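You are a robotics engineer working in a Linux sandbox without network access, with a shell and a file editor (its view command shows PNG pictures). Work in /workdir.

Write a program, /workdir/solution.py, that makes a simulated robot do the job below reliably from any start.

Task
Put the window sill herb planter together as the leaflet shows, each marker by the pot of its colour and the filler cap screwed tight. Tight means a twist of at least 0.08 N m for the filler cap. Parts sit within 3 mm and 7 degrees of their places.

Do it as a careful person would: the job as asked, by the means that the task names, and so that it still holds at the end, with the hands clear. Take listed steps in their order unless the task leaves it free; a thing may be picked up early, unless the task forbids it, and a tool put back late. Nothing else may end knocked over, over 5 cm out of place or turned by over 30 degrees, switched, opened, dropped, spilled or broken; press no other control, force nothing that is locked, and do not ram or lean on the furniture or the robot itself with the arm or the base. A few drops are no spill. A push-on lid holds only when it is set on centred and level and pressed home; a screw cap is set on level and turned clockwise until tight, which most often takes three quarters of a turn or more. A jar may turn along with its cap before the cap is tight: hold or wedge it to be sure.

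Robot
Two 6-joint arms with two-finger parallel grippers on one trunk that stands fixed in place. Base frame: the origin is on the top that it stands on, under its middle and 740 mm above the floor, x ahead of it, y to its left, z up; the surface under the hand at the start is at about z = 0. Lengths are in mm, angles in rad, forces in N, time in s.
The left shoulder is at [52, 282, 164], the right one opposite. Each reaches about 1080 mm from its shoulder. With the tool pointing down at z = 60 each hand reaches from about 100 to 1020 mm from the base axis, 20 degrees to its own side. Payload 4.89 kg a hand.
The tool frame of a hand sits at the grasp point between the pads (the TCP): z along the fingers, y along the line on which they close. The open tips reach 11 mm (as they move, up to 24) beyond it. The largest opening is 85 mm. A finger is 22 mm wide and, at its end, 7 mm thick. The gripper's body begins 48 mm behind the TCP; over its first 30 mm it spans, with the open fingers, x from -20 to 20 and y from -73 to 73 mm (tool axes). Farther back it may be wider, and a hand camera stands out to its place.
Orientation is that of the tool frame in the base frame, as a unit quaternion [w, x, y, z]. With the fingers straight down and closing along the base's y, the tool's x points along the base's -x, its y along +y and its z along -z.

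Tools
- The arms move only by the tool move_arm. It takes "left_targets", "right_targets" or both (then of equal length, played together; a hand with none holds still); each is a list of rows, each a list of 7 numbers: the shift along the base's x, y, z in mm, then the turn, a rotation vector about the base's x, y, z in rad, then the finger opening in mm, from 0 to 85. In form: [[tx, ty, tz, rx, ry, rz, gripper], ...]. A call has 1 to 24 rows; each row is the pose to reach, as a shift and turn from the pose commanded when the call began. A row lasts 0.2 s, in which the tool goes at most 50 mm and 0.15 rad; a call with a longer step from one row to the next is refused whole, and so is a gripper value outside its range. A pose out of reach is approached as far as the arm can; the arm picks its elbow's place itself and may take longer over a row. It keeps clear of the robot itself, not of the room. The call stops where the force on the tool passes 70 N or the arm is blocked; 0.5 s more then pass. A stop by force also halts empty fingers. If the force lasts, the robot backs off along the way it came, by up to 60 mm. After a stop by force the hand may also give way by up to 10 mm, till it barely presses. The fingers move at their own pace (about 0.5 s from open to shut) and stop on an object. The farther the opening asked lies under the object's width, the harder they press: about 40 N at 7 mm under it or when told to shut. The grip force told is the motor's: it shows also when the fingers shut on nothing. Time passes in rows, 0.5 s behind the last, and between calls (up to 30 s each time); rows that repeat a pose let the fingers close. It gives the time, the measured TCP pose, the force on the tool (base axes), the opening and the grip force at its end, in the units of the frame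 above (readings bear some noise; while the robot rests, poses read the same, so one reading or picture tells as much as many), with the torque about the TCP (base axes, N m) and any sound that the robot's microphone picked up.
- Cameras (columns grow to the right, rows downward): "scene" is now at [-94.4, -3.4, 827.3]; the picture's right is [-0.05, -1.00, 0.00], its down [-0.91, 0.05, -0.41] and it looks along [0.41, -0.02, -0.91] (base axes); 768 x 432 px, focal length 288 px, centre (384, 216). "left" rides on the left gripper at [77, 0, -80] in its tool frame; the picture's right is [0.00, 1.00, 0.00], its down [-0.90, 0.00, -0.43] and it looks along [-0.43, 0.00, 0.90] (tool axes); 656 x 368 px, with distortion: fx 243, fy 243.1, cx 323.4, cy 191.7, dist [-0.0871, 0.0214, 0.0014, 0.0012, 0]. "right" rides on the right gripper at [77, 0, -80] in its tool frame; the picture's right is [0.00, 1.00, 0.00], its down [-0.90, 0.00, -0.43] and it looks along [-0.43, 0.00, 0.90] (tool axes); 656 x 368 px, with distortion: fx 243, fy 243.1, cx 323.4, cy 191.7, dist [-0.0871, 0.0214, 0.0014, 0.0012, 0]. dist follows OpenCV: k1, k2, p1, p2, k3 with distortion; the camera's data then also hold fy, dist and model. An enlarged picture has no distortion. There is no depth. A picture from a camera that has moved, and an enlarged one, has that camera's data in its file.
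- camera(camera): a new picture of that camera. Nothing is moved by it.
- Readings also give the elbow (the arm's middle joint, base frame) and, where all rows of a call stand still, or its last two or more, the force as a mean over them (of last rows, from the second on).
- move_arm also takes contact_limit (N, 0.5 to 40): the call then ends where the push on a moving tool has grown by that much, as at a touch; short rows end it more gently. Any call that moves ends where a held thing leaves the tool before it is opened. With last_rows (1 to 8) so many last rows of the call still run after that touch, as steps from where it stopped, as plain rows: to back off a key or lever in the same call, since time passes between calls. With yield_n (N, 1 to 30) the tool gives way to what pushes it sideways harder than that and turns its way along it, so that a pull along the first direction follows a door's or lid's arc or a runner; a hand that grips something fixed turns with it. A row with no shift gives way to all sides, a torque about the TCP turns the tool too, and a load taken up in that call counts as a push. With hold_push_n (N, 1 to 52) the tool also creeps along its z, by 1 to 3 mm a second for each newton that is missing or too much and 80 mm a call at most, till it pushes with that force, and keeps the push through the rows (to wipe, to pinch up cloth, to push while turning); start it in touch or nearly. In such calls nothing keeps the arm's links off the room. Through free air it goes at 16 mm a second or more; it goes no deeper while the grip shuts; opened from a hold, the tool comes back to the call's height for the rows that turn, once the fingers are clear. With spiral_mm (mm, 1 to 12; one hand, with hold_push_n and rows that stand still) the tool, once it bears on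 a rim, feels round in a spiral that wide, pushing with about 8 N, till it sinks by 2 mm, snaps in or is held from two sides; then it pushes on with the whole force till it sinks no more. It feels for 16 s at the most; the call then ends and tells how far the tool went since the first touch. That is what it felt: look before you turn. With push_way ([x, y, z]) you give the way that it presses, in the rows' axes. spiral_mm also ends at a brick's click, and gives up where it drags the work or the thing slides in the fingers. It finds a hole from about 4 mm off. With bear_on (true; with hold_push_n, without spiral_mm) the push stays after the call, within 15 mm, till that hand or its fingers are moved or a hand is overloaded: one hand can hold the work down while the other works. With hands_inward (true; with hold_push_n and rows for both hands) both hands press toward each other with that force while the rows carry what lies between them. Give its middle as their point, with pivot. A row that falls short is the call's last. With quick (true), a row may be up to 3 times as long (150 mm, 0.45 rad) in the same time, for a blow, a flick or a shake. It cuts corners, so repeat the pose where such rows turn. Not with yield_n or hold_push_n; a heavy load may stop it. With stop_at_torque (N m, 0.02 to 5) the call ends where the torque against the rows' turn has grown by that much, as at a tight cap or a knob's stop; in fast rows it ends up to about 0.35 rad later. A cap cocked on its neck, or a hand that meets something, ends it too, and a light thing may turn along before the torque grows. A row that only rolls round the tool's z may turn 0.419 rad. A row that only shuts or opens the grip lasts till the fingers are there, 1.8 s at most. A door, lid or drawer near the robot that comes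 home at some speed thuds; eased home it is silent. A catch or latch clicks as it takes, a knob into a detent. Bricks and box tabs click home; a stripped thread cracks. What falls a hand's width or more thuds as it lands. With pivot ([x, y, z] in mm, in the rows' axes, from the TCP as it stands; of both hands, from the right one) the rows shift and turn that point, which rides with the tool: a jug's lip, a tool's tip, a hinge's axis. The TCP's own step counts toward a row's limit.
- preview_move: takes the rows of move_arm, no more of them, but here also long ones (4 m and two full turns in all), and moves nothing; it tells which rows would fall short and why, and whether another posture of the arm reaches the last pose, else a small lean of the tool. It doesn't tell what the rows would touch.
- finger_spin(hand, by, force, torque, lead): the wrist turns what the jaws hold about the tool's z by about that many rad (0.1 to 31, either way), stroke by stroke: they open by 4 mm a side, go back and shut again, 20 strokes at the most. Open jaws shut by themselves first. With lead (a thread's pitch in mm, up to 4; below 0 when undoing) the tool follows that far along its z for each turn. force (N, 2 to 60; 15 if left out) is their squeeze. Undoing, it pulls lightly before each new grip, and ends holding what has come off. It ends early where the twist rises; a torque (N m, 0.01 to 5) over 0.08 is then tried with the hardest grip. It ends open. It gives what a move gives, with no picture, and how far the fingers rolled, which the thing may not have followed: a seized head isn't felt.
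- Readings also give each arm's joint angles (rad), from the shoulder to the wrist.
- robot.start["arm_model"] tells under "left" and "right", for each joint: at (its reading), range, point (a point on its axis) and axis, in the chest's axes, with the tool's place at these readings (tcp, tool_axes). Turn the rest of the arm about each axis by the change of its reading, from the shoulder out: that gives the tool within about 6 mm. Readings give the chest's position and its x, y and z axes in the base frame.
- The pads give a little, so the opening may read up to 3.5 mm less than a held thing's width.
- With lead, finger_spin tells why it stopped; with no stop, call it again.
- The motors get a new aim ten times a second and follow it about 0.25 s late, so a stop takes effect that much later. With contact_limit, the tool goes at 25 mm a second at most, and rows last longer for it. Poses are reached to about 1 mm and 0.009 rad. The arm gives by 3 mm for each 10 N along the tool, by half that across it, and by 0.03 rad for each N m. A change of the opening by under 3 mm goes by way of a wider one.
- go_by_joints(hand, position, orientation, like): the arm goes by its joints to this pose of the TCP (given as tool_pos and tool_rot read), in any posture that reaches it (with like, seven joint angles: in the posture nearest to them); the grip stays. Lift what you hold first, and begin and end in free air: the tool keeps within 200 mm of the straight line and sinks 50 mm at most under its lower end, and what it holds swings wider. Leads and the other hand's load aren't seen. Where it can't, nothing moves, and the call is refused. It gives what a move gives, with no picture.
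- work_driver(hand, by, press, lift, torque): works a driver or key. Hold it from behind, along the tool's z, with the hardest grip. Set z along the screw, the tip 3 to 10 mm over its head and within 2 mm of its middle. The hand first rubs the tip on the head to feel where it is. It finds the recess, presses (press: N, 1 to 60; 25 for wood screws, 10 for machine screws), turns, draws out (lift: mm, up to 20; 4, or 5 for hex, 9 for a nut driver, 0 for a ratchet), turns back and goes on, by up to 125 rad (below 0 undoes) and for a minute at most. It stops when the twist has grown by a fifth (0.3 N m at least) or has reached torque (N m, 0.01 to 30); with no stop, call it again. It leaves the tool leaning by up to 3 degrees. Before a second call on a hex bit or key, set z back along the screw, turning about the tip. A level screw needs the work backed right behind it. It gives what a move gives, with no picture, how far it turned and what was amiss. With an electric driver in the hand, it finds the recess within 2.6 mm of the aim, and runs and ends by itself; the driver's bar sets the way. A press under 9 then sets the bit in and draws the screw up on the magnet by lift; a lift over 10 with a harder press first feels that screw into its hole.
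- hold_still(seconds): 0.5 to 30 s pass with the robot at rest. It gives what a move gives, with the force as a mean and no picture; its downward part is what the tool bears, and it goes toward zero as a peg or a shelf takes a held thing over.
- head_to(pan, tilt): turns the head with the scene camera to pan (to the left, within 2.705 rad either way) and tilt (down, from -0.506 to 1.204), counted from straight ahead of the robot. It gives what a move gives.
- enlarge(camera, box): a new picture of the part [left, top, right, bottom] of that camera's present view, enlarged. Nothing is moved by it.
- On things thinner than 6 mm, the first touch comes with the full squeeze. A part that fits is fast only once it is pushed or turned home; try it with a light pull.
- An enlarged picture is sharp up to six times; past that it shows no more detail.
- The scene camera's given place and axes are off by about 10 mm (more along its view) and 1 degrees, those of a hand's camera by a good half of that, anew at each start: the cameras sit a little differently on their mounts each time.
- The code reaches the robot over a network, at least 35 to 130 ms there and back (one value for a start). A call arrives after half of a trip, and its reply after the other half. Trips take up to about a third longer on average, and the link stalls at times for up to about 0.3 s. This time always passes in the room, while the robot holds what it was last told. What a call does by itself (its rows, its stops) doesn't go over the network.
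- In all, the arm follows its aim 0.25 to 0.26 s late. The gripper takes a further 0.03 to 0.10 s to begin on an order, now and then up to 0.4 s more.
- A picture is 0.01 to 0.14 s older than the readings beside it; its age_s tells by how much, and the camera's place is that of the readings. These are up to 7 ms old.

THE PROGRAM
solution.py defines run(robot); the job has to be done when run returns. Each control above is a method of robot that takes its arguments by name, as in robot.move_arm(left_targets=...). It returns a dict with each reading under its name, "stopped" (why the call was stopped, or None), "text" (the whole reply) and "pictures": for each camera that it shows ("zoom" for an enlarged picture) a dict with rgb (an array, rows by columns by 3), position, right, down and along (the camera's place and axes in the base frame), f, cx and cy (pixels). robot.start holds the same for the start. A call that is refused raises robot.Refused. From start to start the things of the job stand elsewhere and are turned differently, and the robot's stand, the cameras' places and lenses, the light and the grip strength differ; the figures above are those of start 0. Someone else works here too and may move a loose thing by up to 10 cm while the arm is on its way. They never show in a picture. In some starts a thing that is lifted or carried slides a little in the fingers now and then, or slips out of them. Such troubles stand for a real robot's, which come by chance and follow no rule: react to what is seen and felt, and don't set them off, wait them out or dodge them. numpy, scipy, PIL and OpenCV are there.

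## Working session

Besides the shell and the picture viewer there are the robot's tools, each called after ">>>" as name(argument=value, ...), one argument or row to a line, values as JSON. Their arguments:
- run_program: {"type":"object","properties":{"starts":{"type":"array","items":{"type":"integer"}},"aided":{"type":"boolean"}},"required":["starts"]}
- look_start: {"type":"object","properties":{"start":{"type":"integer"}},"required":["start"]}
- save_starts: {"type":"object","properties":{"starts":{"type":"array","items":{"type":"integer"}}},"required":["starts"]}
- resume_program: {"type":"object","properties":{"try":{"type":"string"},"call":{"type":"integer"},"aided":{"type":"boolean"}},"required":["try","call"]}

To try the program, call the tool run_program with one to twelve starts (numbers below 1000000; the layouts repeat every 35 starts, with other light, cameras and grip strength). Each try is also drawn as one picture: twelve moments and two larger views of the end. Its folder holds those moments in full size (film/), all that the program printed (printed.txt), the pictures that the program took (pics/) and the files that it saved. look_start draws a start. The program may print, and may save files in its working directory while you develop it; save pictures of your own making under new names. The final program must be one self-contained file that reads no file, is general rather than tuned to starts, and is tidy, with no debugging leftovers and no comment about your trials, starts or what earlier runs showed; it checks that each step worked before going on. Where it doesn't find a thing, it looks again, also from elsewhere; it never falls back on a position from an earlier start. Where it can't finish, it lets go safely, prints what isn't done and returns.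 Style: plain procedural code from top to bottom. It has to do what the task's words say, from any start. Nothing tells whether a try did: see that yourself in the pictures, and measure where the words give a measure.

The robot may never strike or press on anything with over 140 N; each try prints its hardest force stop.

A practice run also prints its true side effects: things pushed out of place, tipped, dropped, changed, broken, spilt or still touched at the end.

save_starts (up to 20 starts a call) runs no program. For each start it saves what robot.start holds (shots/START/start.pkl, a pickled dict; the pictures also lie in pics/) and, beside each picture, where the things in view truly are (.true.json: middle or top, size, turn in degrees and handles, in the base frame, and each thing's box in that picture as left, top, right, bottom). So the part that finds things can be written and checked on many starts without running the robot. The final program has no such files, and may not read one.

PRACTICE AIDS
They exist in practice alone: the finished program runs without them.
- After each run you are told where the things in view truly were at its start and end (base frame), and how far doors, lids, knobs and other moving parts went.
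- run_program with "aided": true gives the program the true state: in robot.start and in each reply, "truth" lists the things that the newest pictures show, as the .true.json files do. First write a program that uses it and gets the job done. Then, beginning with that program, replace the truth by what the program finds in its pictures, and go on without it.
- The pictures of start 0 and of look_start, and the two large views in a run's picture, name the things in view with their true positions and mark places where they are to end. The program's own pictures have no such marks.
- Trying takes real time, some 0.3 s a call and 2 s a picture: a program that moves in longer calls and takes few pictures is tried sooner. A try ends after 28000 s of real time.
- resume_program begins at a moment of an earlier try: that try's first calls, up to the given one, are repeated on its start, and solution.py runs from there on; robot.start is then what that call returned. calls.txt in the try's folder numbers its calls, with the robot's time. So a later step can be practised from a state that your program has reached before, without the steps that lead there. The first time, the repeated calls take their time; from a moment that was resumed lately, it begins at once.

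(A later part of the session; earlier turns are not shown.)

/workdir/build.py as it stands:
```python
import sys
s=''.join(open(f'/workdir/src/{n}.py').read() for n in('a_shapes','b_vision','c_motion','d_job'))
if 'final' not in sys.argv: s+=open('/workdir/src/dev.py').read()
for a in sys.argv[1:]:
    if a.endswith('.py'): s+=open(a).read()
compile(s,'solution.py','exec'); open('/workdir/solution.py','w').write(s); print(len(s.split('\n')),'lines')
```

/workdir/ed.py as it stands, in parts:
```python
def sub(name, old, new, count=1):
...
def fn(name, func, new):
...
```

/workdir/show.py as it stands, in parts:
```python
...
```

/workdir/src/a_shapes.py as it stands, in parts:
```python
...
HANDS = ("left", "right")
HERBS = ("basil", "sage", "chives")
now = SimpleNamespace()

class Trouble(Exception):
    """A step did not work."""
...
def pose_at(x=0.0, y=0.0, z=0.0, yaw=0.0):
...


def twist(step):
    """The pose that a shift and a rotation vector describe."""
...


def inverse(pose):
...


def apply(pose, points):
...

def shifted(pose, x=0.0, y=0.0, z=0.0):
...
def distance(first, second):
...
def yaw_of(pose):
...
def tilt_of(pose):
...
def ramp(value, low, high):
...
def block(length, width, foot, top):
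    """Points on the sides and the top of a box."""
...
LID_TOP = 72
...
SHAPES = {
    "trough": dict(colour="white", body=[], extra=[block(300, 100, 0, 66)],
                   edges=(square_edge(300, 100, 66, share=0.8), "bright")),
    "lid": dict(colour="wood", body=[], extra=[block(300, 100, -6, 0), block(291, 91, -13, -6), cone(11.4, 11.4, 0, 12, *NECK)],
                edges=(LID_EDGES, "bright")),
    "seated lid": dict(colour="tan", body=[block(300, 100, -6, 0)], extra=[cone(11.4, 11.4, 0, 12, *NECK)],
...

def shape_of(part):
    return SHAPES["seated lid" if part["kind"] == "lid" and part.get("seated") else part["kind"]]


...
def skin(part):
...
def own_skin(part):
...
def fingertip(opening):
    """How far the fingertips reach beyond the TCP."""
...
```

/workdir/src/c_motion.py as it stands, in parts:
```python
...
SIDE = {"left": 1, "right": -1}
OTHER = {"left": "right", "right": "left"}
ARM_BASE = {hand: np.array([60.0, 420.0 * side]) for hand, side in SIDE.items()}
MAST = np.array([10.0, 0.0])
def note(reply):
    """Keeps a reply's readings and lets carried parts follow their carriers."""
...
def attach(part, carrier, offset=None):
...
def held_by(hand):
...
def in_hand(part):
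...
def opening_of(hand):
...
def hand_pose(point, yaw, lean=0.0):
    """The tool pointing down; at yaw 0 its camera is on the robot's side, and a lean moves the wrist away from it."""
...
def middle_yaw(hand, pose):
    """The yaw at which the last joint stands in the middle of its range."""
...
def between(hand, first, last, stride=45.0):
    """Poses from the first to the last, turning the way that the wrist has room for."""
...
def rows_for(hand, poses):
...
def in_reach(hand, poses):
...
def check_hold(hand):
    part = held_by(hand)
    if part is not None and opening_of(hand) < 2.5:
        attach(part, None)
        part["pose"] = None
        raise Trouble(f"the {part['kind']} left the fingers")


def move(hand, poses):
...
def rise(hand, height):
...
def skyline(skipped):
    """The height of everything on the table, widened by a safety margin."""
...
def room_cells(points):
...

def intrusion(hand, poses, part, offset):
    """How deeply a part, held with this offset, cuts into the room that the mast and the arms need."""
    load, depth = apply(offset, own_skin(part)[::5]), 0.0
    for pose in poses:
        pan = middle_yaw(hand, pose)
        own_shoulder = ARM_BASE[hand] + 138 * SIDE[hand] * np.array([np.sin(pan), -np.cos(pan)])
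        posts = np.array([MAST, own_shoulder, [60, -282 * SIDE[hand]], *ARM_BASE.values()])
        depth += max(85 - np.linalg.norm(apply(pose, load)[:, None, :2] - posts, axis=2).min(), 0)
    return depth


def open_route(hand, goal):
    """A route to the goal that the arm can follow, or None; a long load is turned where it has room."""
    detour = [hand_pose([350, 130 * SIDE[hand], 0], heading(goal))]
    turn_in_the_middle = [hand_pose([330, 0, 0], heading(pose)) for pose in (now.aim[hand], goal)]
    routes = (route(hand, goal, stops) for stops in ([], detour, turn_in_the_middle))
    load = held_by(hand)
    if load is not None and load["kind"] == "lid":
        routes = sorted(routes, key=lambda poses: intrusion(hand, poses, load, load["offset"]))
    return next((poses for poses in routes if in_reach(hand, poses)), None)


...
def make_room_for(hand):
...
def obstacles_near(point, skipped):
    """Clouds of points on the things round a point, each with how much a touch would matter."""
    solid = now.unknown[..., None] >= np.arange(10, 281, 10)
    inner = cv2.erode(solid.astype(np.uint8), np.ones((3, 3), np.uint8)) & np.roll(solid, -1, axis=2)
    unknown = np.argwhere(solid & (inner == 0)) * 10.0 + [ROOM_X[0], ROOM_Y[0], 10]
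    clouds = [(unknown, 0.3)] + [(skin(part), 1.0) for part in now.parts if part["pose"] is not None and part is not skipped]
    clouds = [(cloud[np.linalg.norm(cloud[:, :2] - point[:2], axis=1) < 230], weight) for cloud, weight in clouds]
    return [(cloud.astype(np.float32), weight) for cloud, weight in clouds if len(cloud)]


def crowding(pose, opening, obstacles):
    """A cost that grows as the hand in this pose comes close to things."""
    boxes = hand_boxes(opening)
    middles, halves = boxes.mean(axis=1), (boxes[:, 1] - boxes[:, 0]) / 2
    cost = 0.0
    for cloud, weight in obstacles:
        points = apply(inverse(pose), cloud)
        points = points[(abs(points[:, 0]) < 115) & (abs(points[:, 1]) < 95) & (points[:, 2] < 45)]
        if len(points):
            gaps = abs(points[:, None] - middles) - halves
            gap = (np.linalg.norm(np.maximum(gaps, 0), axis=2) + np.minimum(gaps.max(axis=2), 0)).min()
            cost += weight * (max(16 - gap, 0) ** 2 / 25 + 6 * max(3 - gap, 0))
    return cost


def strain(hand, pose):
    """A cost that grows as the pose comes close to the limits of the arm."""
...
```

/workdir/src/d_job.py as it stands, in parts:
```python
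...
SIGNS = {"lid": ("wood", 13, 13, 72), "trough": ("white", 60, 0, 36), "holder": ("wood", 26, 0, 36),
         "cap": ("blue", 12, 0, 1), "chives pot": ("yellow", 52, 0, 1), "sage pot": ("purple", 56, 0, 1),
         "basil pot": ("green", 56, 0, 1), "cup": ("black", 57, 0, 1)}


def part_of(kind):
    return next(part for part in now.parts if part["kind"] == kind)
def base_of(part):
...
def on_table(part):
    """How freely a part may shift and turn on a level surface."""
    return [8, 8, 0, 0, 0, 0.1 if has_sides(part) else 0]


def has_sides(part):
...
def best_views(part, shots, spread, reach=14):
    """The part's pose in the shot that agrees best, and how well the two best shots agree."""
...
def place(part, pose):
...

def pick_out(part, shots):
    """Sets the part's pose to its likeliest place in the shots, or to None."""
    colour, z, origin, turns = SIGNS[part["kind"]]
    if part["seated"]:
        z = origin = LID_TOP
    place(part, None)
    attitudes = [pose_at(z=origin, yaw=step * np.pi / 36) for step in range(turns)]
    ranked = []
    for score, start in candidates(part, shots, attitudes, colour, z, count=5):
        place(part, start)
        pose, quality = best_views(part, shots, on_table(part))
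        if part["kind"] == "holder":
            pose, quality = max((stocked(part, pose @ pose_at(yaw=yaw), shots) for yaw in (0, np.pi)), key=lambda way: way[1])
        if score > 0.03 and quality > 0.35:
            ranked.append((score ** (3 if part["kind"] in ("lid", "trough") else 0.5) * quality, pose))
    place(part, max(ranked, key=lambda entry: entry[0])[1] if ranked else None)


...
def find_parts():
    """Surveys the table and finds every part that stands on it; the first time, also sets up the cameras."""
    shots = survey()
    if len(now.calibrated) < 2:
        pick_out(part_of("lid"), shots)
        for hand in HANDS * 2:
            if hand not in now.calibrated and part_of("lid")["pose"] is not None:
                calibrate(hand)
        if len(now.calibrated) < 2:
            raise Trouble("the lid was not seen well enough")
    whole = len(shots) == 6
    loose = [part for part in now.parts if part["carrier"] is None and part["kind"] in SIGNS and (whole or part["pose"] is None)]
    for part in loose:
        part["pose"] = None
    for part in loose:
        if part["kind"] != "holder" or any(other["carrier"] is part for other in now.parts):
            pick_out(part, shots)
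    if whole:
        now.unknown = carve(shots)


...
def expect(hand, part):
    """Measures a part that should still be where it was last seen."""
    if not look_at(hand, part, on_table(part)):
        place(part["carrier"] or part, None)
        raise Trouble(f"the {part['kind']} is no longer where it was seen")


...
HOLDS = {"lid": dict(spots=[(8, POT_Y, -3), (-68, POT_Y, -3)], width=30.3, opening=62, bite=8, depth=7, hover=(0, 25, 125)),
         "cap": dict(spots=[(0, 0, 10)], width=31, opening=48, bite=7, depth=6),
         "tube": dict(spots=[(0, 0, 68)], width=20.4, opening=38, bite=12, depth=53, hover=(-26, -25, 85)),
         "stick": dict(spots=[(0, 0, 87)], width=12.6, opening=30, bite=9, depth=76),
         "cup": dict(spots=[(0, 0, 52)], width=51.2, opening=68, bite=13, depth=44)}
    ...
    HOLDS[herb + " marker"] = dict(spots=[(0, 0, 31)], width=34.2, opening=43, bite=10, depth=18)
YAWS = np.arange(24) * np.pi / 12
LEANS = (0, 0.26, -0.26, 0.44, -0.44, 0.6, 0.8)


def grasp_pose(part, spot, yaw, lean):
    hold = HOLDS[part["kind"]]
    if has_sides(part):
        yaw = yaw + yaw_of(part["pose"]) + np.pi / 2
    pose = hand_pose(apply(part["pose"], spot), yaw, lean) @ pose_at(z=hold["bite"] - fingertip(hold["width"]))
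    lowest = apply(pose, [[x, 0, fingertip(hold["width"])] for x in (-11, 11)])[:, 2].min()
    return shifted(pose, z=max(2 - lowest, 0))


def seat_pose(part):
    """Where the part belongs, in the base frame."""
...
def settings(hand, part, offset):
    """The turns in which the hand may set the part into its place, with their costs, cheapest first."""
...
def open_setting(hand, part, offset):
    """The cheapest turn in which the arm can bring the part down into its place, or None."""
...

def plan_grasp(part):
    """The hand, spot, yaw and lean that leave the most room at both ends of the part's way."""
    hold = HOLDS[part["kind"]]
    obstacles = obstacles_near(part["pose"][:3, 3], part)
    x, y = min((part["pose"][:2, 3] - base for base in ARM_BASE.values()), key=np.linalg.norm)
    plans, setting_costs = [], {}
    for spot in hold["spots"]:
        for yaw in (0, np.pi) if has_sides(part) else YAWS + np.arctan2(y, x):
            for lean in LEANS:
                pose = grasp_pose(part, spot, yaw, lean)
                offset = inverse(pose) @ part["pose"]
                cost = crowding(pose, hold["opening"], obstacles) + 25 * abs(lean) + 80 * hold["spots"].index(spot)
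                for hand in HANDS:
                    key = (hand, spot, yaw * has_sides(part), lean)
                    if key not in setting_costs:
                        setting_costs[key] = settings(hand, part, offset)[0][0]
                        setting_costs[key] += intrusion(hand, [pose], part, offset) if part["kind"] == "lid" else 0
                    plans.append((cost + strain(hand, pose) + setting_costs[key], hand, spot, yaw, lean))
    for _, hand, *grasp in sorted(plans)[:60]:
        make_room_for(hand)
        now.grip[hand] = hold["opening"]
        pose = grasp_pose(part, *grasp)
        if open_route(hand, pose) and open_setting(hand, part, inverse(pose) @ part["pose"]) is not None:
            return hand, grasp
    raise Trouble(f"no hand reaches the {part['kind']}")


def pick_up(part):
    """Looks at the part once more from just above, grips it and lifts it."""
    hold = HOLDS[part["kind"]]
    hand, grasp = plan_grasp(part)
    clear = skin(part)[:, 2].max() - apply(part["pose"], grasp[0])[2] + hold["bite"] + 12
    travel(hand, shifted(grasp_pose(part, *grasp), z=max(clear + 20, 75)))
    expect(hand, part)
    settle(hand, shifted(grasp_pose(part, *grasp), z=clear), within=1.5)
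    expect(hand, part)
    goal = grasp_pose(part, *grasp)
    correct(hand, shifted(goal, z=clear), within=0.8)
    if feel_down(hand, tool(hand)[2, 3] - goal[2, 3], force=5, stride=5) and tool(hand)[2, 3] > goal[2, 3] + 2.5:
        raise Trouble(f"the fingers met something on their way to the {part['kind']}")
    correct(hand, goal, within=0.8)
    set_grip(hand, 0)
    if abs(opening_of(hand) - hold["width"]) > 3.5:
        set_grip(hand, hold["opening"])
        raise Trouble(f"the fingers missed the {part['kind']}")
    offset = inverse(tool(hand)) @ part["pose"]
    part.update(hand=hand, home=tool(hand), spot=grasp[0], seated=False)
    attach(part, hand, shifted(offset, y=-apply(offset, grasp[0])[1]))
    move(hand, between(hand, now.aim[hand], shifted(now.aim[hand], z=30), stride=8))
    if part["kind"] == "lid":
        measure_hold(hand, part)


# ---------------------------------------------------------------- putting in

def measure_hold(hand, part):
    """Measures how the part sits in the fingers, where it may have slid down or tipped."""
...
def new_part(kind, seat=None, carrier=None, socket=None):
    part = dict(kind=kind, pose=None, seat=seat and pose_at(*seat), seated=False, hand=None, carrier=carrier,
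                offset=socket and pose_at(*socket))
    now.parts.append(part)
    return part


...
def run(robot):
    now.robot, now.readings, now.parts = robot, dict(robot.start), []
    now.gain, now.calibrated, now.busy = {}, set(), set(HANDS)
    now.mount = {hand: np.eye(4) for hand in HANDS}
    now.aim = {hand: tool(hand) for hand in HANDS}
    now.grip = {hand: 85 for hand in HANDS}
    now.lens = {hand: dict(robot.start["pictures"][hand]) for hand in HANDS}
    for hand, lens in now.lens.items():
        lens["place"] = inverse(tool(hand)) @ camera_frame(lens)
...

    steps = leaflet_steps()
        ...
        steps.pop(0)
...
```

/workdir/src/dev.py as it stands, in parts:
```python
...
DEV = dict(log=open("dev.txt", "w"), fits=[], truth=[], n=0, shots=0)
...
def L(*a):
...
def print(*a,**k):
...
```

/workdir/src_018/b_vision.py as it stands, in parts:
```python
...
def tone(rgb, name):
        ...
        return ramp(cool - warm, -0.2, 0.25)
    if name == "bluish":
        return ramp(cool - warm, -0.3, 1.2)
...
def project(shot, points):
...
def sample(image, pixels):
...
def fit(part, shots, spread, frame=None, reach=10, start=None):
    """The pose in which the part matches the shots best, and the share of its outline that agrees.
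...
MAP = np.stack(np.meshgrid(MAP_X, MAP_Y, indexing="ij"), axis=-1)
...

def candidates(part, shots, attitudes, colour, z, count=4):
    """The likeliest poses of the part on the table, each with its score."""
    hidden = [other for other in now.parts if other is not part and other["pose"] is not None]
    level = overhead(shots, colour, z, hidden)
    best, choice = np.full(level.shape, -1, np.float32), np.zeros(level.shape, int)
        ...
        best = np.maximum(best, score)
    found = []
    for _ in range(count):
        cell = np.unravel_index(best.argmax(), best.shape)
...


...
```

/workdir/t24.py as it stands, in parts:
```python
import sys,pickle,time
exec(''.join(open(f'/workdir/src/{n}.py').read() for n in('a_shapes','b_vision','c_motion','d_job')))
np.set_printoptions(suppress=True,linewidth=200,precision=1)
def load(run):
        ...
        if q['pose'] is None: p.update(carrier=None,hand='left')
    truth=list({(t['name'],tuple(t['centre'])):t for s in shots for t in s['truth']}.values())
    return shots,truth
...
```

View /workdir/v/m.png

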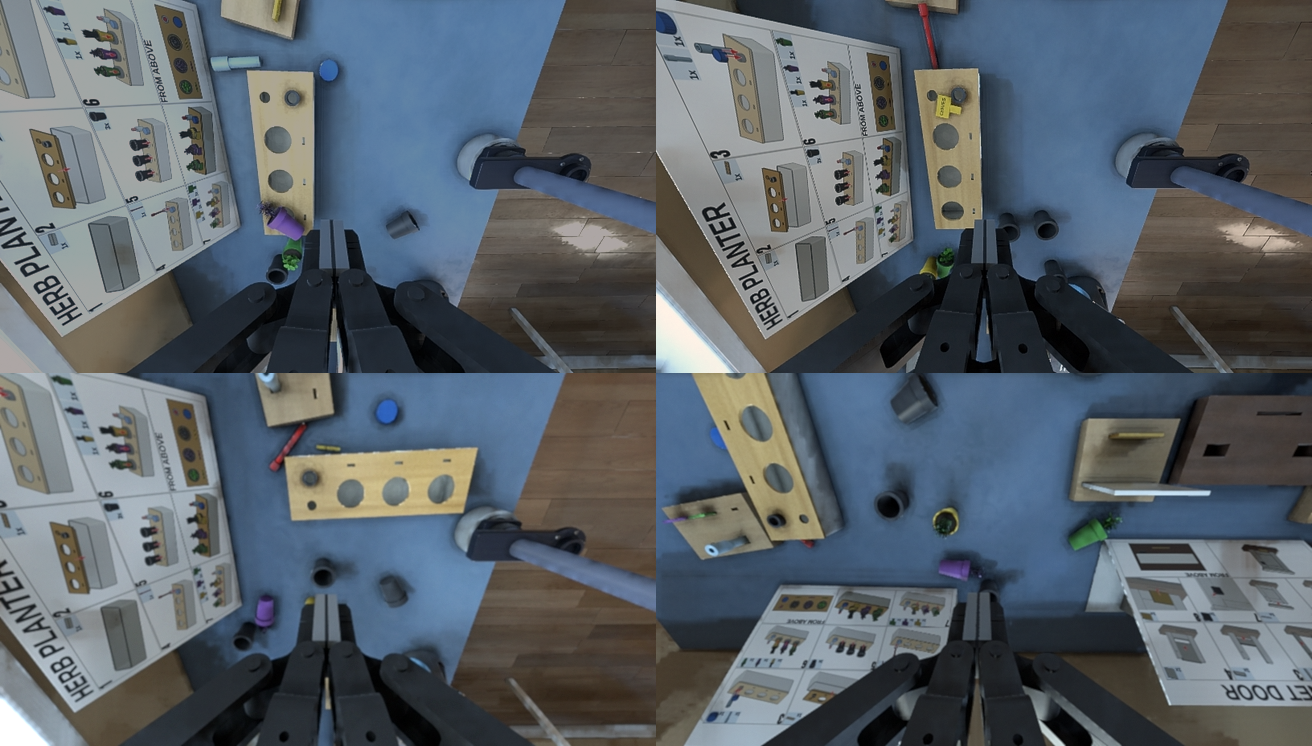

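```bash
cd /workdir; cat > p3.py <<'EOF'
from ed import *
A,B,C,D='a_shapes','b_vision','c_motion','d_job'
fn(A,'shape_of','''def lies(part):
    return tilt_of(part["pose"]) > 1


def shape_of(part):
    if part["kind"] == "tube" and lies(part) and part["pose"][2, 3] < 20:
        return dict(SHAPES["tube"], colour="bright")
    return SHAPES["seated lid" if part["kind"] == "lid" and part.get("seated") else part["kind"]]


def lying_pose(kind):
    """The part at rest on its side, with its middle over the origin."""
    rests = []
    for slope in np.linspace(0, 0.2, 11):
        pose = twist([0, 0, 0, np.pi / 2 - slope, 0, 0])
        points = apply(pose, np.vstack(SHAPES[kind]["body"]))
        (x, y, z), floor = points.mean(axis=0), points[:, 2].min()
        rests.append((z - floor, shifted(pose, -x, -y, -floor)))
    return min(rests, key=lambda rest: rest[0])[1]''')
sub(B,'''def candidates(part, shots, attitudes, colour, z, count=4):
    """The likeliest poses of the part on the table, each with its score."""
    hidden = [other for other in now.parts if other is not part and other["pose"] is not None]
''','''def candidates(part, shots, attitudes, colour, z, support=None, count=5):
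    """The likeliest poses of the part on the table or on top of the support, each with its score."""
    hidden = [other for other in now.parts if other is not part and other["pose"] is not None
              and other is not support and (support is None or other["kind"] != "trough")]
''')
sub(B,'''    found = []
    for _ in range(count):''','''    if support is not None:
        plan = apply(inverse(support["pose"]), np.dstack([MAP, np.zeros(level.shape)]))[..., :2]
        best[(abs(plan) > own_skin(support)[:, :2].max(axis=0)).any(axis=2)] = -1
    found = []
    for _ in range(count):''')
sub(D,'''"basil pot": ("green", 56, 0, 1), "cup": ("black", 57, 0, 1)}
''','''"basil pot": ("green", 56, 0, 1), "cup": ("black", 57, 0, 1)}
FALLEN_COLOURS = {"cap": "blue", "tube": "white", "stick": "red", "cup": "dark",
                  "basil": "green", "sage": "purple", "chives": "yellow"}
''')
sub(D,"0.1 if has_sides(part) else 0]","0.1 if has_sides(part) or lies(part) else 0]")
fn(D,'pick_out','''def standing_guesses(part, shots):
    """Where the part may stand upright: for each place a rank, how well the shots agree, and the pose."""
    colour, z, origin, turns = SIGNS[part["kind"]]
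    if part["seated"]:
        z = origin = LID_TOP
    attitudes = [pose_at(z=origin, yaw=step * np.pi / 36) for step in range(turns)]
    guesses = []
    for score, start in candidates(part, shots, attitudes, colour, z):
        place(part, start)
        pose, quality = best_views(part, shots, on_table(part))
        if part["kind"] == "holder":
            pose, quality = max((stocked(part, pose @ pose_at(yaw=yaw), shots) for yaw in (0, np.pi)), key=lambda way: way[1])
        if score > 0.03:
            guesses.append((score ** (3 if part["kind"] in ("lid", "trough") else 0.5) * quality, quality, pose))
    return guesses


def fallen_guesses(part, shots):
    """Where the part may lie after a fall, or stand on top of the lid or the holder."""
    lid, holder = part_of("lid"), part_of("holder")
    supports = [(None, 0)] + [(other, top) for other, top in ((lid, LID_TOP), (holder, 28))
                              if other["pose"] is not None and (other is holder or other["seated"])]
    guesses = []
    for support, floor in supports:
        ways = [[pose_at(z=floor, yaw=yaw) @ lying_pose(part["kind"]) for yaw in YAWS]]
        if support is not None and part["kind"] in SIGNS:
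            ways.append([pose_at(z=floor)])
        for attitudes in ways:
            z = apply(attitudes[0], own_skin(part))[:, 2].mean()
            colour = FALLEN_COLOURS[part["kind"].split()[0]]
            for score, start in candidates(part, shots, attitudes, colour, z, support, count=1 if support else 3):
                for turn in (0, np.pi) if score > 0.1 else ():
                    middle = pose_at(*apply(start, np.vstack(SHAPES[part["kind"]]["body"])).mean(axis=0))
                    place(part, middle @ pose_at(yaw=turn) @ inverse(middle) @ start)
                    pose, quality = best_views(part, shots, on_table(part), reach=7)
                    guesses.append((score ** 0.5 * quality, quality, pose))
    return guesses


def pick_out(part, shots):
    """Sets the part's pose to its likeliest place in the shots, or to None."""
    holder, guesses = part_of("holder"), []
    place(part, None)
    if part["kind"] in SIGNS:
        guesses = standing_guesses(part, shots)
    elif holder["pose"] is not None:
        place(part, holder["pose"] @ part["socket"])
        quality = max(best_views(part, shots, [2, 2, 0, 0, 0, 0], reach=3.5)[1], 0.4)
        guesses = [(0.7 * quality, quality, part["pose"])]
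    best = max([guess for guess in guesses if guess[1] > 0.35], key=lambda guess: guess[0], default=(0, 0, None))
    if best[1] < 0.7 and part["kind"].split()[0] in FALLEN_COLOURS:
        fallen = max(fallen_guesses(part, shots), key=lambda guess: guess[0], default=best)
        best = fallen if fallen[1] > max(best[1], 0.4) + 0.1 else best
    place(part, best[2])
    if part["socket"] is not None and best[2] is not None and not lies(part):
        attach(part, holder, part["socket"])''')
fn(D,'stocked','''def stock():
    """The parts that came in the holder and are neither in a hand nor in their places yet."""
    return [part for part in now.parts if part["socket"] is not None and not part["seated"] and not in_hand(part)]


def stocked(holder, pose, shots):
    """The holder's pose, and how well the coloured parts that should stand in it show there."""
    place(holder, pose)
    trials = [dict(part, self=part, pose=pose @ part["socket"]) for part in stock() if part["kind"] != "tube"]
    return pose, np.mean([best_views(trial, shots, [2, 2, 0, 0, 0, 0], reach=3.5)[1] for trial in trials])''')
sub(D,'''    loose = [part for part in now.parts if part["carrier"] is None and part["kind"] in SIGNS and (whole or part["pose"] is None)]
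    for part in loose:
        part["pose"] = None
    for part in loose:
        if part["kind"] != "holder" or any(other["carrier"] is part for other in now.parts):
            pick_out(part, shots)
''','''    loose = [part for part in now.parts if part["carrier"] is None and (whole or part["pose"] is None)
             and (part["kind"] != "holder" or stock())]
    for part in loose:
        place(part, None)
    for part in loose:
        pick_out(part, shots)
''')
sub(D,'''        place(part["carrier"] or part, None)
''','''        attach(part, None)
        place(part, None)
''')
sub(D,'''    part = dict(kind=kind, pose=None, seat=seat and pose_at(*seat), seated=False, hand=None, carrier=carrier,
                offset=socket and pose_at(*socket))''','''    seat, socket = (spot and pose_at(*spot) for spot in (seat, socket))
    part = dict(kind=kind, pose=None, seat=seat, socket=socket, seated=False, hand=None, carrier=carrier, offset=socket)''')
sub(D,'''YAWS = np.arange(24) * np.pi / 12
''','')
sub(A,'''now = SimpleNamespace()''','''YAWS = np.arange(24) * np.pi / 12
now = SimpleNamespace()''')
fn(D,'grasp_pose','''def lowest_tip(pose, width):
    return apply(pose, [[x, 0, fingertip(width)] for x in (-11, 11)])[:, 2].min()


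def grasp_pose(part, spot, yaw, lean):
    """The tool's pose for a grip; on a lying part, yaw and lean count as if it stood."""
    hold = HOLDS[part["kind"]]
    if lies(part):
        pose, floor = part["pose"] @ hand_pose(spot, yaw + np.pi / 2, lean), skin(part)[:, 2].min() + 0.5
    else:
        pose, floor = hand_pose(apply(part["pose"], spot), yaw + (yaw_of(part["pose"]) + np.pi / 2) * has_sides(part), lean), 2
    pose = pose @ pose_at(z=hold["bite"] - fingertip(hold["width"]))
    return shifted(pose, z=max(floor - lowest_tip(pose, hold["width"]), 0))


def grips(part):
    """The yaws and leans in which the part can be gripped, each with a cost."""
    if lies(part):
        leans = (1.25, 1.0) if has_sides(part) else (0.8, 1.0)
        return [(yaw, sign * lean, 10 * rank) for yaw, sign in ((0, 1), (np.pi, -1)) for rank, lean in enumerate(leans)]
    x, y = min((part["pose"][:2, 3] - base for base in ARM_BASE.values()), key=np.linalg.norm)
    yaws = (0, np.pi) if has_sides(part) else YAWS + np.arctan2(y, x)
    return [(yaw, lean, 25 * abs(lean)) for yaw in yaws for lean in LEANS]''')
fn(D,'plan_grasp','''def plan_grasp(part):
    """The hand, spot, yaw and lean that leave the most room at both ends of the part's way."""
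    hold = HOLDS[part["kind"]]
    obstacles = obstacles_near(part["pose"][:3, 3], part)
    plans, hand_costs = [], {}
    for rank, spot in enumerate(hold["spots"]):
        for yaw, lean, cost in grips(part):
            pose = grasp_pose(part, spot, yaw, lean)
            offset = inverse(pose) @ part["pose"]
            cost += crowding(pose, hold["opening"], obstacles) + 80 * rank
            for hand in HANDS:
                key = (hand, spot, yaw * has_sides(part), lean)
                if key not in hand_costs:
                    hand_costs[key] = settings(hand, part, offset)[0][0]
                plans.append((cost + strain(hand, pose) + hand_costs[key], hand, spot, yaw, lean))
    for _, hand, *grasp in sorted(plans)[:60]:
        make_room_for(hand)
        now.grip[hand] = hold["opening"]
        pose = grasp_pose(part, *grasp)
        if open_route(hand, pose) and open_setting(hand, part, inverse(pose) @ part["pose"]) is not None:
            return hand, grasp
    raise Trouble(f"no hand reaches the {part['kind']}")


def draw_clear(hand, lid):
    """Draws the lid out from under an arm's shoulder, through free room, before it is lifted high."""
    start, height = now.aim[hand], skyline(lid)
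    load = apply(lid["offset"], own_skin(lid)[::3])
    ways = []
    for reach, yaw in [(0, 0)] + [(reach, yaw) for reach in (30, 60, 90) for yaw in YAWS]:
        goal = shifted(start, reach * np.cos(yaw), reach * np.sin(yaw))
        swept = np.array([apply(pose, load) for pose in [start] + between(hand, start, goal, stride=15)])
        blocked = (height[room_cells(swept)] > swept[..., 2]).sum(axis=1)
        ways.append((intrusion(hand, [goal], lid) + reach / 10 + (blocked.max() - blocked[0]), reach, yaw))
    for _, reach, yaw in sorted(ways)[:6]:
        poses = between(hand, start, shifted(start, reach * np.cos(yaw), reach * np.sin(yaw)), stride=10)
        if in_reach(hand, poses):
            return move(hand, poses)''')
sub(D,'''    clear = skin(part)[:, 2].max() - apply(part["pose"], grasp[0])[2] + hold["bite"] + 12
''','''    clear = skin(part)[:, 2].max() - lowest_tip(grasp_pose(part, *grasp), hold["width"]) + 12
''')
sub(D,'''        measure_hold(hand, part)


# ---------------------------------------------------------------- putting in''','''        measure_hold(hand, part)
        draw_clear(hand, part)


# ---------------------------------------------------------------- putting in''')
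fn(C,'intrusion','''def intrusion(hand, poses, part):
    """How deeply the held part cuts into the room that the mast and the arms' shoulders need."""
    load, depth = apply(part["offset"], own_skin(part)[::3]), 0.0
    for pose in poses:
        pans = {hand: middle_yaw(hand, pose), OTHER[hand]: middle_yaw(OTHER[hand], now.aim[OTHER[hand]])}
        posts = [MAST] + [ARM_BASE[arm] + out * SIDE[arm] * np.array([np.sin(pan), -np.cos(pan)])
                          for arm, pan in pans.items() for out in (0, 70, 140)]
        depth += max(90 - np.linalg.norm(apply(pose, load)[:, None, :2] - posts, axis=2).min(), 0)
    return depth''')
sub(C,'''intrusion(hand, poses, load, load["offset"])''','''intrusion(hand, poses, load)''')
sub(C,'''    clouds = [(unknown, 0.3)] + ''','''    table = block(300, 300, -1, 0) + [*point[:2], 0]
    clouds = [(unknown, 0.3), (table, 1.0)] + ''') if 0 else None
EOF
python3 p3.py; cat > t25.py <<'EOF'
from t24 import *
NAME = {'trough':'planter trough','lid':'planter lid','holder':'parts holder','cap':'filler cap','tube':'gauge tube','stick':'float stick','cup':'wick cup'}
for run in sys.argv[1:]:
    shots,truth=load(run); print('==',run)
    loose=[p for p in now.parts if p['carrier'] is None and p['kind']!='trough']
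    for p in loose: place(p,None)
    for p in loose:
        t0=time.time(); pick_out(p,shots)
        ts=[t for t in truth if t['name']==NAME.get(p['kind'],p['kind'])]
        if p['pose'] is None: print(p['kind'],None,[(t['centre'],t['tilt']) for t in ts]); continue
        pts=skin(p); c=(pts.min(0)+pts.max(0))/2
        t=min(ts,key=lambda t:np.linalg.norm(t['centre']-c)) if ts else dict(centre=c,tilt='?')
        print(f"{p['kind']:14} err {c-t['centre']} tilt {np.degrees(tilt_of(p['pose'])):.0f}/{t['tilt']} q {best_views(p,shots,np.zeros(6),reach=1)[1]:.2f} {time.time()-t0:.0f}s")
EOF
python3 t25.py 021_start16 021_start3 > v/a.txt 2>&1 & python3 t25.py 021_start4 021_start8 > v/b.txt 2>&1; wait; cat v/a.txt v/b.txt
```

```text
== 021_start16
lid None [([240.0, -95.0, 72.0], 0)]
holder         err [-0.4 -3.4 -0. ] tilt 0/0 q 0.81 3s
cap            err [-0.3  1.8 -0. ] tilt 0/0 q 0.86 0s
tube           err [ 0.5 -3.9 -0.5] tilt 0/0 q 0.69 0s
stick          err [ 1.2 -0.3  0.3] tilt 89/88 q 0.92 1s
chives marker  err [ 21.1 -78.   13. ] tilt 0/90 q 0.09 1s
basil pot      err [-0.9 -0.2  1.4] tilt 81/81 q 0.88 2s
sage pot       err [3.9 2.6 1.4] tilt 81/89 q 0.73 2s
chives pot     err [ 0.9 -2.6  3. ] tilt 0/0 q 0.67 2s
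cup            err [ 1.2 -1.2 -0.5] tilt 0/0 q 0.65 1s
cup            err [ 1.7 -2.8 -0.5] tilt 0/0 q 0.63 3s
cup None [([530.0, 265.0, 30.0], 0), ([172.0, 138.0, 23.0], 81), ([333.0, 84.0, 30.0], 0)]
== 021_start3
lid None [([391.0, 34.0, 72.0], 0)]
holder         err [ 0.7 -0.3  0. ] tilt 0/0 q 0.97 3s
cap            err [ 0.7 -0.7  0. ] tilt 0/0 q 0.97 0s
tube           err [ 0.1 -0.6 -0.5] tilt 0/0 q 0.95 0s
stick          err [2.7 0.5 0.3] tilt 89/88 q 0.89 1s
chives marker  err [ 4.  -3.3 -0. ] tilt 90/90 q 1.00 1s
basil pot      err [ 0.7 -0.1  0. ] tilt 0/0 q 0.77 1s
sage pot       err [ 0.5 -0.5  0. ] tilt 0/0 q 0.72 1s
chives pot     err [-0.1 -0.9  3. ] tilt 0/0 q 0.76 1s
cup            err [-0.5  0.7 -0.5] tilt 0/0 q 0.87 1s
cup            err [-0.7 -1.1 -0.5] tilt 0/0 q 0.78 1s
cup None [([95.0, 238.0, 30.0], 0), ([244.0, 290.0, 23.0], 81), ([391.0, 420.0, 30.0], 0)]
== 021_start4
lid            err [ -15.5 -350.     3. ] tilt 0/0 q 0.53 1s
holder None [([416.0, -305.0, 14.0], 0)]
cap            err [ 0.2 -0.4 -0. ] tilt 0/0 q 0.96 0s
tube           err [ 64.2 -35.6   2.3] tilt 87/88 q 0.53 1s
stick None [([416.0, -309.0, 33.0], 88)]
basil pot      err [ 0.1 -1.2 -0. ] tilt 0/0 q 0.68 2s
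sage pot None [([420.0, 92.0, 89.0], 89)]
chives pot     err [ 0.6 -1.6  3. ] tilt 0/0 q 0.81 1s
cup            err [-0.3 -2.  -0.5] tilt 0/0 q 0.87 1s
cup            err [-0.   0.  -0.5] tilt 0/0 q 0.80 1s
cup            err [-2.3 -4.3  3.9] tilt 80/81 q 0.89 3s
== 021_start8
lid None [([388.0, -12.0, 72.0], 0)]
holder         err [-1.4 -0.9 -0. ] tilt 0/0 q 0.87 3s
cap            err [-0.2 -0.9  0. ] tilt 0/180 q 0.70 2s
tube           err [-1.7 -0.5 -0.5] tilt 0/0 q 0.94 0s
stick          err [  3.2  -5.6 -12.7] tilt 89/71 q 0.86 1s
chives marker  err [   5.9 -173.9  -44. ] tilt 0/90 q 0.39 1s
basil pot      err [-1.4  0.6  2.4] tilt 81/81 q 0.94 2s
sage pot       err [-0.4  1.   1.4] tilt 81/81 q 0.95 2s
chives pot     err [0.3 0.3 3. ] tilt 0/0 q 0.69 1s
cup            err [-0.5  0.5 -0.5] tilt 0/0 q 0.84 1s
cup            err [-1.6 -1.3 -0.5] tilt 0/0 q 0.71 1s
cup            err [-0.1  1.  -0.5] tilt 0/0 q 0.72 1s
```

```bash
cd /workdir; sed -i 's/^    truth=list/    attach(now.parts[1],now.parts[0],pose_at(z=-72))\n    truth=list/' t24.py; python3 t25.py 021_start16 021_start3 > v/a.txt 2>&1 & python3 t25.py 021_start4 021_start8 > v/b.txt 2>&1; wait; cat v/a.txt v/b.txt | grep -v "tilt 0/0 q 0.[6-9]"; cat > t26.py <<'EOF'
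from t24 import *
ims=[]
for run,xy in (('021_start16',(172,138)),('021_start3',(244,290)),('021_start4',(155,154))):
    shots,truth=load(run)
    p=[p for p in now.parts if p['kind']=='cup' and p['pose'] is None][0]
    att=[pose_at(yaw=y)@lying_pose('cup') for y in YAWS]
    for sc,st in candidates(p,shots,att,'dark',23,count=6):
        place(p,st); c=skin(p).mean(0); print(run,round(sc,2),c[:2],[round(fit(p,[s],on_table(p),reach=10)[1],2) for s in shots])
    place(p,None)
    for s in shots:
        q=project(s,np.array([*xy,23.]))
        ims.append(cv2.resize(cv2.getRectSubPix(np.clip(s['rgb'][...,::-1],0,255).astype(np.uint8),(80,80),tuple(np.clip(q,0,656).astype(float))),None,fx=2.5,fy=2.5))
cv2.imwrite('v/m.png',np.vstack([np.hstack(ims[i:i+6]) for i in (0,6,12)]))
EOF
python3 t26.py
```

```text
== 021_start16
stick          err [ 1.2 -0.3  0.3] tilt 89/88 q 0.92 2s
chives marker  err [ 21.1 -78.   13. ] tilt 0/90 q 0.09 1s
basil pot      err [-0.9 -0.2  1.4] tilt 81/81 q 0.88 2s
sage pot       err [3.9 2.6 1.4] tilt 81/89 q 0.73 2s
cup None [([530.0, 265.0, 30.0], 0), ([172.0, 138.0, 23.0], 81), ([333.0, 84.0, 30.0], 0)]
== 021_start3
stick          err [2.5 0.3 0.3] tilt 89/88 q 0.96 2s
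chives marker  err [ 4.  -3.3 -0. ] tilt 90/90 q 1.00 1s
cup None [([95.0, 238.0, 30.0], 0), ([244.0, 290.0, 23.0], 81), ([391.0, 420.0, 30.0], 0)]
== 021_start4
tube           err [ 64.2 -35.6   2.3] tilt 87/88 q 0.53 2s
stick          err [ 1.2 -2.9  1.3] tilt 89/88 q 0.85 1s
sage pot       err [-0.3  0.7  7.4] tilt 81/89 q 0.82 2s
cup            err [-2.3 -4.3  3.9] tilt 80/81 q 0.89 3s
== 021_start8
cap            err [-0.2 -0.9  0. ] tilt 0/180 q 0.70 2s
stick          err [  3.2  -5.6 -12.7] tilt 89/71 q 0.86 2s
chives marker  err [ 0.3 -2.6 -0. ] tilt 90/90 q 0.91 1s
basil pot      err [-1.4  0.6  2.4] tilt 81/81 q 0.94 3s
sage pot       err [-0.4  1.   1.4] tilt 81/81 q 0.95 2s
021_start16 0.4 [696. 495.] [np.float64(0.0), np.float64(0.0), np.float64(0.0), np.float64(0.0), np.float64(0.0), np.float64(0.0)]
021_start16 0.38 [627. 612.] [np.float64(0.0), np.float64(0.0), np.float64(0.0), np.float64(0.0), np.float64(0.44), np.float64(0.0)]
021_start16 0.37 [ 567. -153.] [np.float64(0.31), np.float64(0.24), np.float64(0.0), np.float64(0.0), np.float64(0.36), np.float64(0.28)]
021_start16 0.35 [231. 489.] [np.float64(0.0), np.float64(0.0), np.float64(0.36), np.float64(0.27), np.float64(0.16), np.float64(0.28)]
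021_start16 0.35 [480. 252.] [np.float64(0.0), np.float64(0.32), np.float64(0.2), np.float64(0.4), np.float64(0.36), np.float64(0.43)]
021_start16 0.34 [168. 141.] [np.float64(0.0), np.float64(0.84), np.float64(0.84), np.float64(0.79), np.float64(0.63), np.float64(0.64)]
021_start3 0.5 [ 387. -558.] [np.float64(0.0), np.float64(0.0), np.float64(0.31), np.float64(0.0), np.float64(0.0), np.float64(0.0)]
021_start3 0.4 [519. 465.] [np.float64(0.0), np.float64(0.0), np.float64(0.25), np.float64(0.12), np.float64(0.52), np.float64(0.0)]
021_start3 0.39 [204. 648.] [np.float64(0.0), np.float64(0.0), np.float64(0.22), np.float64(0.0), np.float64(0.23), np.float64(0.0)]
021_start3 0.39 [ 333. -555.] [np.float64(0.0), np.float64(0.0), np.float64(0.09), np.float64(0.0), np.float64(0.0), np.float64(0.0)]
021_start3 0.38 [ 288. -555.] [np.float64(0.0), np.float64(0.0), np.float64(0.2), np.float64(0.0), np.float64(0.0), np.float64(0.0)]
021_start3 0.37 [696. 489.] [np.float64(0.0), np.float64(0.0), np.float64(0.0), np.float64(0.15), np.float64(0.0), np.float64(0.0)]
021_start4 0.39 [696. 495.] [np.float64(0.0), np.float64(0.0), np.float64(0.0), np.float64(0.0), np.float64(0.0), np.float64(0.0)]
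021_start4 0.39 [402. 207.] [np.float64(0.0), np.float64(0.22), np.float64(0.18), np.float64(0.41), np.float64(0.25), np.float64(0.26)]
021_start4 0.39 [ 570. -207.] [np.float64(0.34), np.float64(0.31), np.float64(0.0), np.float64(0.0), np.float64(0.48), np.float64(0.36)]
021_start4 0.38 [ 570. -159.] [np.float64(0.32), np.float64(0.27), np.float64(0.0), np.float64(0.0), np.float64(0.31), np.float64(0.24)]
021_start4 0.37 [150. 153.] [np.float64(0.0), np.float64(0.87), np.float64(0.61), np.float64(0.87), np.float64(0.66), np.float64(0.89)]
021_start4 0.35 [636. 618.] [np.float64(0.0), np.float64(0.0), np.float64(0.0), np.float64(0.0), np.float64(0.49), np.float64(0.0)]
```

View /workdir/v/m.png

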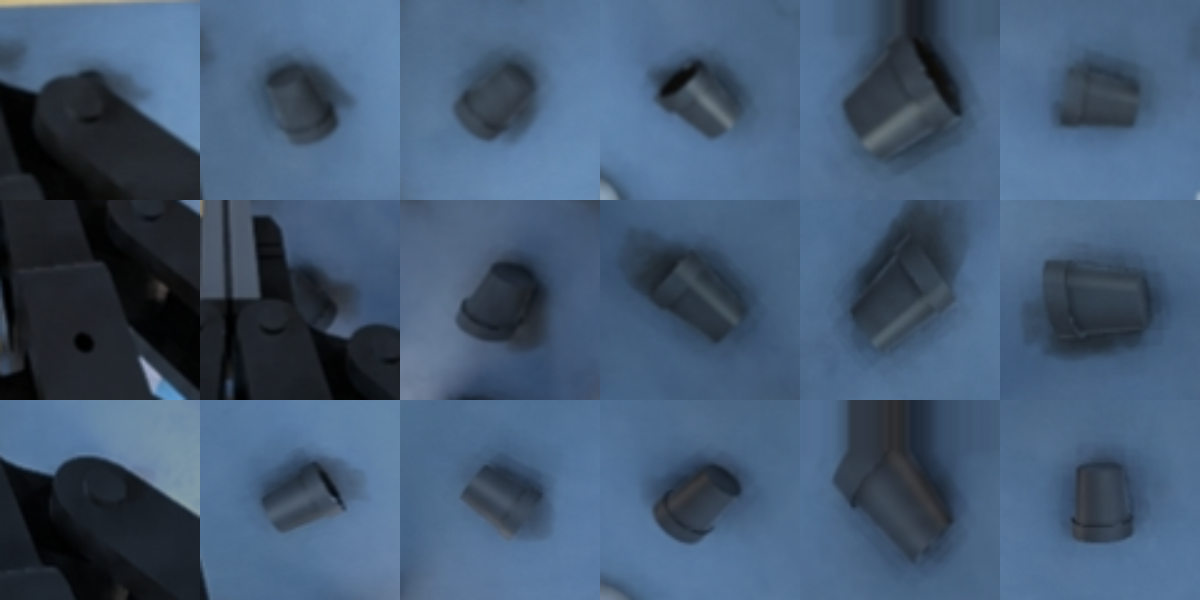

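```bash
cd /workdir; python3 - <<'EOF'
from ed import *
sub('d_job','count=1 if support else 3','count=1 if support else 14')
sub('d_job','''                    guesses.append((score ** 0.5 * quality, quality, pose))''','''                    guesses.append((score ** 0.2 * quality, quality, pose))''')
EOF
python3 t25.py 021_start16 021_start3 > v/a.txt 2>&1 & python3 t25.py 021_start4 021_start8 > v/b.txt 2>&1; wait; cat v/a.txt v/b.txt | grep -v "tilt 0/0 q 0.[6-9]"; cat > t26.py <<'EOF'
from t24 import *
shots,truth=load('021_start4')
p=part_of('tube')
att=[pose_at(yaw=y)@lying_pose('tube') for y in YAWS]
for sc,st in candidates(p,shots,att,'white',9,count=8):
    place(p,st); c=skin(p).mean(0); print(round(sc,2),c[:2],[float(round(fit(p,[s],on_table(p),reach=7)[1],2)) for s in shots])
for s in shots: print(sample(s['rgb'],project(s,np.array([[482,-176,15.]]))))
EOF
python3 t26.py
```

```text
== 021_start16
stick          err [ 1.2 -0.3  0.3] tilt 89/88 q 0.92 2s
chives marker  err [ 21.1 -78.   13. ] tilt 0/90 q 0.09 1s
basil pot      err [-0.9 -0.2  1.4] tilt 81/81 q 0.88 2s
sage pot       err [3.9 2.6 1.4] tilt 81/89 q 0.73 3s
cup            err [-1.7  2.6  3.9] tilt 80/81 q 0.82 7s
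== 021_start3
stick          err [2.5 0.3 0.3] tilt 89/88 q 0.96 2s
chives marker  err [ 4.  -3.3 -0. ] tilt 90/90 q 1.00 1s
cup            err [-15.   -4.5   3.9] tilt 80/81 q 0.47 6s
== 021_start4
tube           err [ 59.7 294.5   2.3] tilt 87/88 q 0.55 4s
stick          err [ 1.2 -2.9  1.3] tilt 89/88 q 0.85 1s
sage pot       err [-0.3  0.7  7.4] tilt 81/89 q 0.82 2s
cup            err [-2.3 -4.3  3.9] tilt 80/81 q 0.89 8s
== 021_start8
cap            err [-0.2 -0.9  0. ] tilt 0/180 q 0.70 4s
stick          err [  3.2  -5.6 -12.7] tilt 89/71 q 0.86 2s
chives marker  err [ 0.3 -2.6 -0. ] tilt 90/90 q 0.91 1s
basil pot      err [-1.4  0.6  2.4] tilt 81/81 q 0.94 3s
sage pot       err [-0.4  1.   1.4] tilt 81/81 q 0.95 3s
0.68 [ 546. -219.] [0.6, 0.43, 0.0, 0.0, 0.34, 0.34]
0.63 [ 546. -174.] [0.41, 0.58, 0.0, 0.0, 0.5, 0.37]
0.61 [450. 645.] [0.0, 0.0, 0.0, 0.0, 0.64, 0.0]
0.54 [ 546. -129.] [0.46, 0.59, 0.0, 0.0, 0.64, 0.6]
0.52 [555. 519.] [0.0, 0.0, 0.0, 0.6, 0.47, 0.0]
0.5 [318. 465.] [0.0, 0.0, 0.25, 0.49, 0.36, 0.29]
0.47 [285. 432.] [0.0, 0.0, 0.32, 0.31, 0.39, 0.25]
0.47 [543. 120.] [0.0, 0.74, 0.41, 0.4, 0.39, 0.59]
[[126.2 164.1 165.6]]
[[136.7 166.7 165.6]]
[[115.2 147.8 165.6]]
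[[29.8 31.2 33.6]]
[[125.1 144.4 157.1]]
[[101.6 126.6 147.3]]
```

```bash
cd /workdir; python3 - <<'EOF'
from ed import *
sub('b_vision','''    if name == "bluish":''','''    if name == "mint":
        return ramp(cool, 0.22, 0.1) * ramp(warm, -0.06, -0.14) * ramp(green, 100, 135)
    if name == "bluish":''')
sub('d_job','"tube": "white"','"tube": "mint"')
sub('a_shapes','colour="bright")','colour="mint")')
EOF
sed -i "s/'white'/'mint'/" t26.py; python3 t26.py | head -8; python3 t25.py 021_start4 | grep tube; sed -n 1,40p t19.py
```

```text
0.57 [ -81. -294.] [0.47, 0.0, 0.0, 0.0, 0.0, 0.0]
0.49 [ 483. -177.] [0.98, 0.85, 0.92, 0.0, 0.53, 0.58]
0.29 [27.  0.] [0.18, 0.31, 0.0, 0.2, 0.0, 0.28]
0.28 [-81. 564.] [0.0, 0.0, 0.0, 0.0, 0.0, 0.14]
0.27 [528. 522.] [0.0, 0.0, 0.38, 0.58, 0.41, 0.0]
0.27 [ -81. -249.] [0.24, 0.0, 0.0, 0.0, 0.0, 0.0]
0.26 [ -81. -339.] [0.23, 0.0, 0.0, 0.0, 0.0, 0.0]
0.25 [ 546. -219.] [0.5, 0.68, 0.0, 0.0, 0.65, 0.52]
tube           err [1.3 1.6 2.3] tilt 87/88 q 0.96 3s
from show import *
exec(open('/workdir/src/c_motion.py').read()+open('/workdir/src/d_job.py').read())
for run in sys.argv[1:]:
    d=load(run); now.gain={}; now.parts=[]; now.calibrated=set(); mount=now.mount; now.mount={h:np.eye(4) for h in HANDS}
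    shots=[]
    for i in range(6):
        s=dict(d['pics'][i]); s['rgb']=cv2.imdecode(s['png'],1).astype(np.float32); shots.append(s)
    balance('right',shots[:3]); balance('left',shots[3:]); print(run,{h:(TABLE_COLOUR/g).round() for h,g in now.gain.items()},{h:(TABLE_COLOUR/g).round() for h,g in d['gain'].items()})
    now.mount=mount; now.calibrated=set(HANDS); leaflet_steps(); truth=[x for s in shots for x in s['truth']]
    for p in now.parts:
        if p['carrier'] is None:
            c,z,o,turns=SIGNS[p['kind']]
            cs=candidates(p,shots,[pose_at(z=o,yaw=k*np.pi/36) for k in range(turns)],c,z,3)
            pick_out(p,shots); print('  ',p['kind'],None if p['pose'] is None else err(p['kind'],p['pose'],truth),[(round(float(a),2),round(best_views(p,shots,b,on_table(p))[1],2).item()) for a,b in cs])
```

```bash
cd /workdir; cat > p4.py <<'EOF'
from ed import *
A,B,C,D='a_shapes','b_vision','c_motion','d_job'
fn(D,'pick_out','''def likeliest(part, guesses):
    """The guess of the highest rank, where places count less that a close look has found empty."""
    def rank(guess):
        return guess[0] * 0.5 ** sum(kind == part["kind"] and distance(pose, guess[2]) < 20 for kind, pose in now.found_empty)
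    return max([guess for guess in guesses if guess[1] > 0.35], key=rank, default=(0, 0, None))


def pick_out(part, shots):
    """Sets the part's pose to its likeliest place in the shots, or to None."""
    holder, guesses = part_of("holder"), []
    place(part, None)
    if part["kind"] in SIGNS:
        guesses = standing_guesses(part, shots)
    elif holder["pose"] is not None:
        place(part, holder["pose"] @ part["socket"])
        quality = max(best_views(part, shots, [2, 2, 0, 0, 0, 0], reach=3.5)[1], 0.4)
        guesses = [(quality, quality, part["pose"])]
    _, quality, pose = likeliest(part, guesses)
    if quality < (0.5 if part["hand"] is None else 0.75) and part["kind"].split()[0] in FALLEN_COLOURS:
        _, fallen_quality, fallen_pose = likeliest(part, fallen_guesses(part, shots))
        pose = fallen_pose if fallen_quality > quality + 0.15 else pose
    place(part, pose)
    if part["socket"] is not None and pose is not None and not lies(part):
        attach(part, holder, part["socket"])''')
sub(D,'''        attach(part, None)
        place(part, None)
        raise Trouble(f"the {part['kind']} is no longer''','''        now.found_empty.append((part["kind"], part["pose"]))
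        attach(part, None)
        place(part, None)
        raise Trouble(f"the {part['kind']} is no longer''')
sub(D,'''now.gain, now.calibrated, now.busy = {}, set(), set(HANDS)''','''now.gain, now.calibrated, now.busy, now.found_empty = {}, set(), set(HANDS), []''')
sub(C,'''    """A cost that grows as the hand in this pose comes close to things."""''','''    """A cost that grows as the hand in this pose comes close to things, or its body to the table."""''')
sub(C,'''    cost = 0.0
    for cloud, weight in obstacles:''','''    cost = 6 * max(8 - (apply(pose, middles[8:])[:, 2] - halves[8:] @ abs(pose[2, :3])).min(), 0)
    for cloud, weight in obstacles:''')
EOF
python3 p4.py; sed -i 's/now.parts=\[\]$/now.parts=[]; now.found_empty=[]/' t24.py
cat > mkfault.py <<'EOF'
"""python3 mkfault.py "{start: {kind: fault}}" -> x4.py ; faults: lift, carry, seat (drop), lidoff, selfoff, cock"""
import sys,pickle
F=eval(sys.argv[1]); ids={tuple(pickle.load(open(f'shots/{n}/start.pkl','rb'))['left_tool_pos']):F[n] for n in F}
open('x4.py','w').write(f'''
ALLF={ {tuple(float(v) for v in k):v for k,v in ids.items()} }
FAULT={{}}
def fault(kind,name):
    if not DEV.get('init_f'):
        DEV['init_f']=1; k=min(ALLF,key=lambda k:np.linalg.norm(np.array(k)-now.robot.start['left_tool_pos'])); FAULT.update(ALLF[k])
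    if FAULT.get(kind)==name:
        del FAULT[kind]; L('SAY INJECT',kind,name); return True
def slip_out(hand):
    p=held_by(hand)
    for g in (min(opening_of(hand)+25,85),0):
        now.grip[hand]=g; note(now.robot.move_arm(**{{hand+'_targets':rows_for(hand,[now.aim[hand]]*2)}}))
    check_hold(hand)
_pu=pick_up
def pick_up(part):
    if fault(part['kind'],'selfoff'): place(part['carrier'] or part, shifted((part['carrier'] or part)['pose'],-50,35))
    _pu(part); hand=part['hand']
    if fault(part['kind'],'lift'): rise(hand,45); slip_out(hand)
    if fault(part['kind'],'carry'):
        t=open_setting(hand,part,part['offset']); r=open_route(hand,shifted(seat_pose(part)@pose_at(yaw=t)@inverse(part['offset']),z=90)); move(hand,r[:int(len(r)*.5)]); slip_out(hand)
    if fault(part['kind'],'lidoff'): place(base_of(part),shifted(base_of(part)['pose'],-50,45))
_as=aim_at_seat
def aim_at_seat(hand,part):
    g=_as(hand,part)
    if fault(part['kind'],'seat'): slip_out(hand)
    if fault(part['kind'],'cock'): g=seat_pose(part)@twist([0,0,0,0.2,0,0])@inverse(seat_pose(part))@g
    if fault(part['kind'],'aside'): g=shifted(g,7,3)
    return g
''')
EOF
python3 mkfault.py "{2:{'cap':'cock','cup':'carry','basil marker':'lidoff'}, 6:{'lid':'lidoff','tube':'carry','sage pot':'carry','sage marker':'selfoff'}, 9:{'cap':'carry','stick':'carry','basil pot':'seat','chives marker':'carry'}, 16:{}}"; python3 build.py x4.py
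```

```text
1557 lines
```

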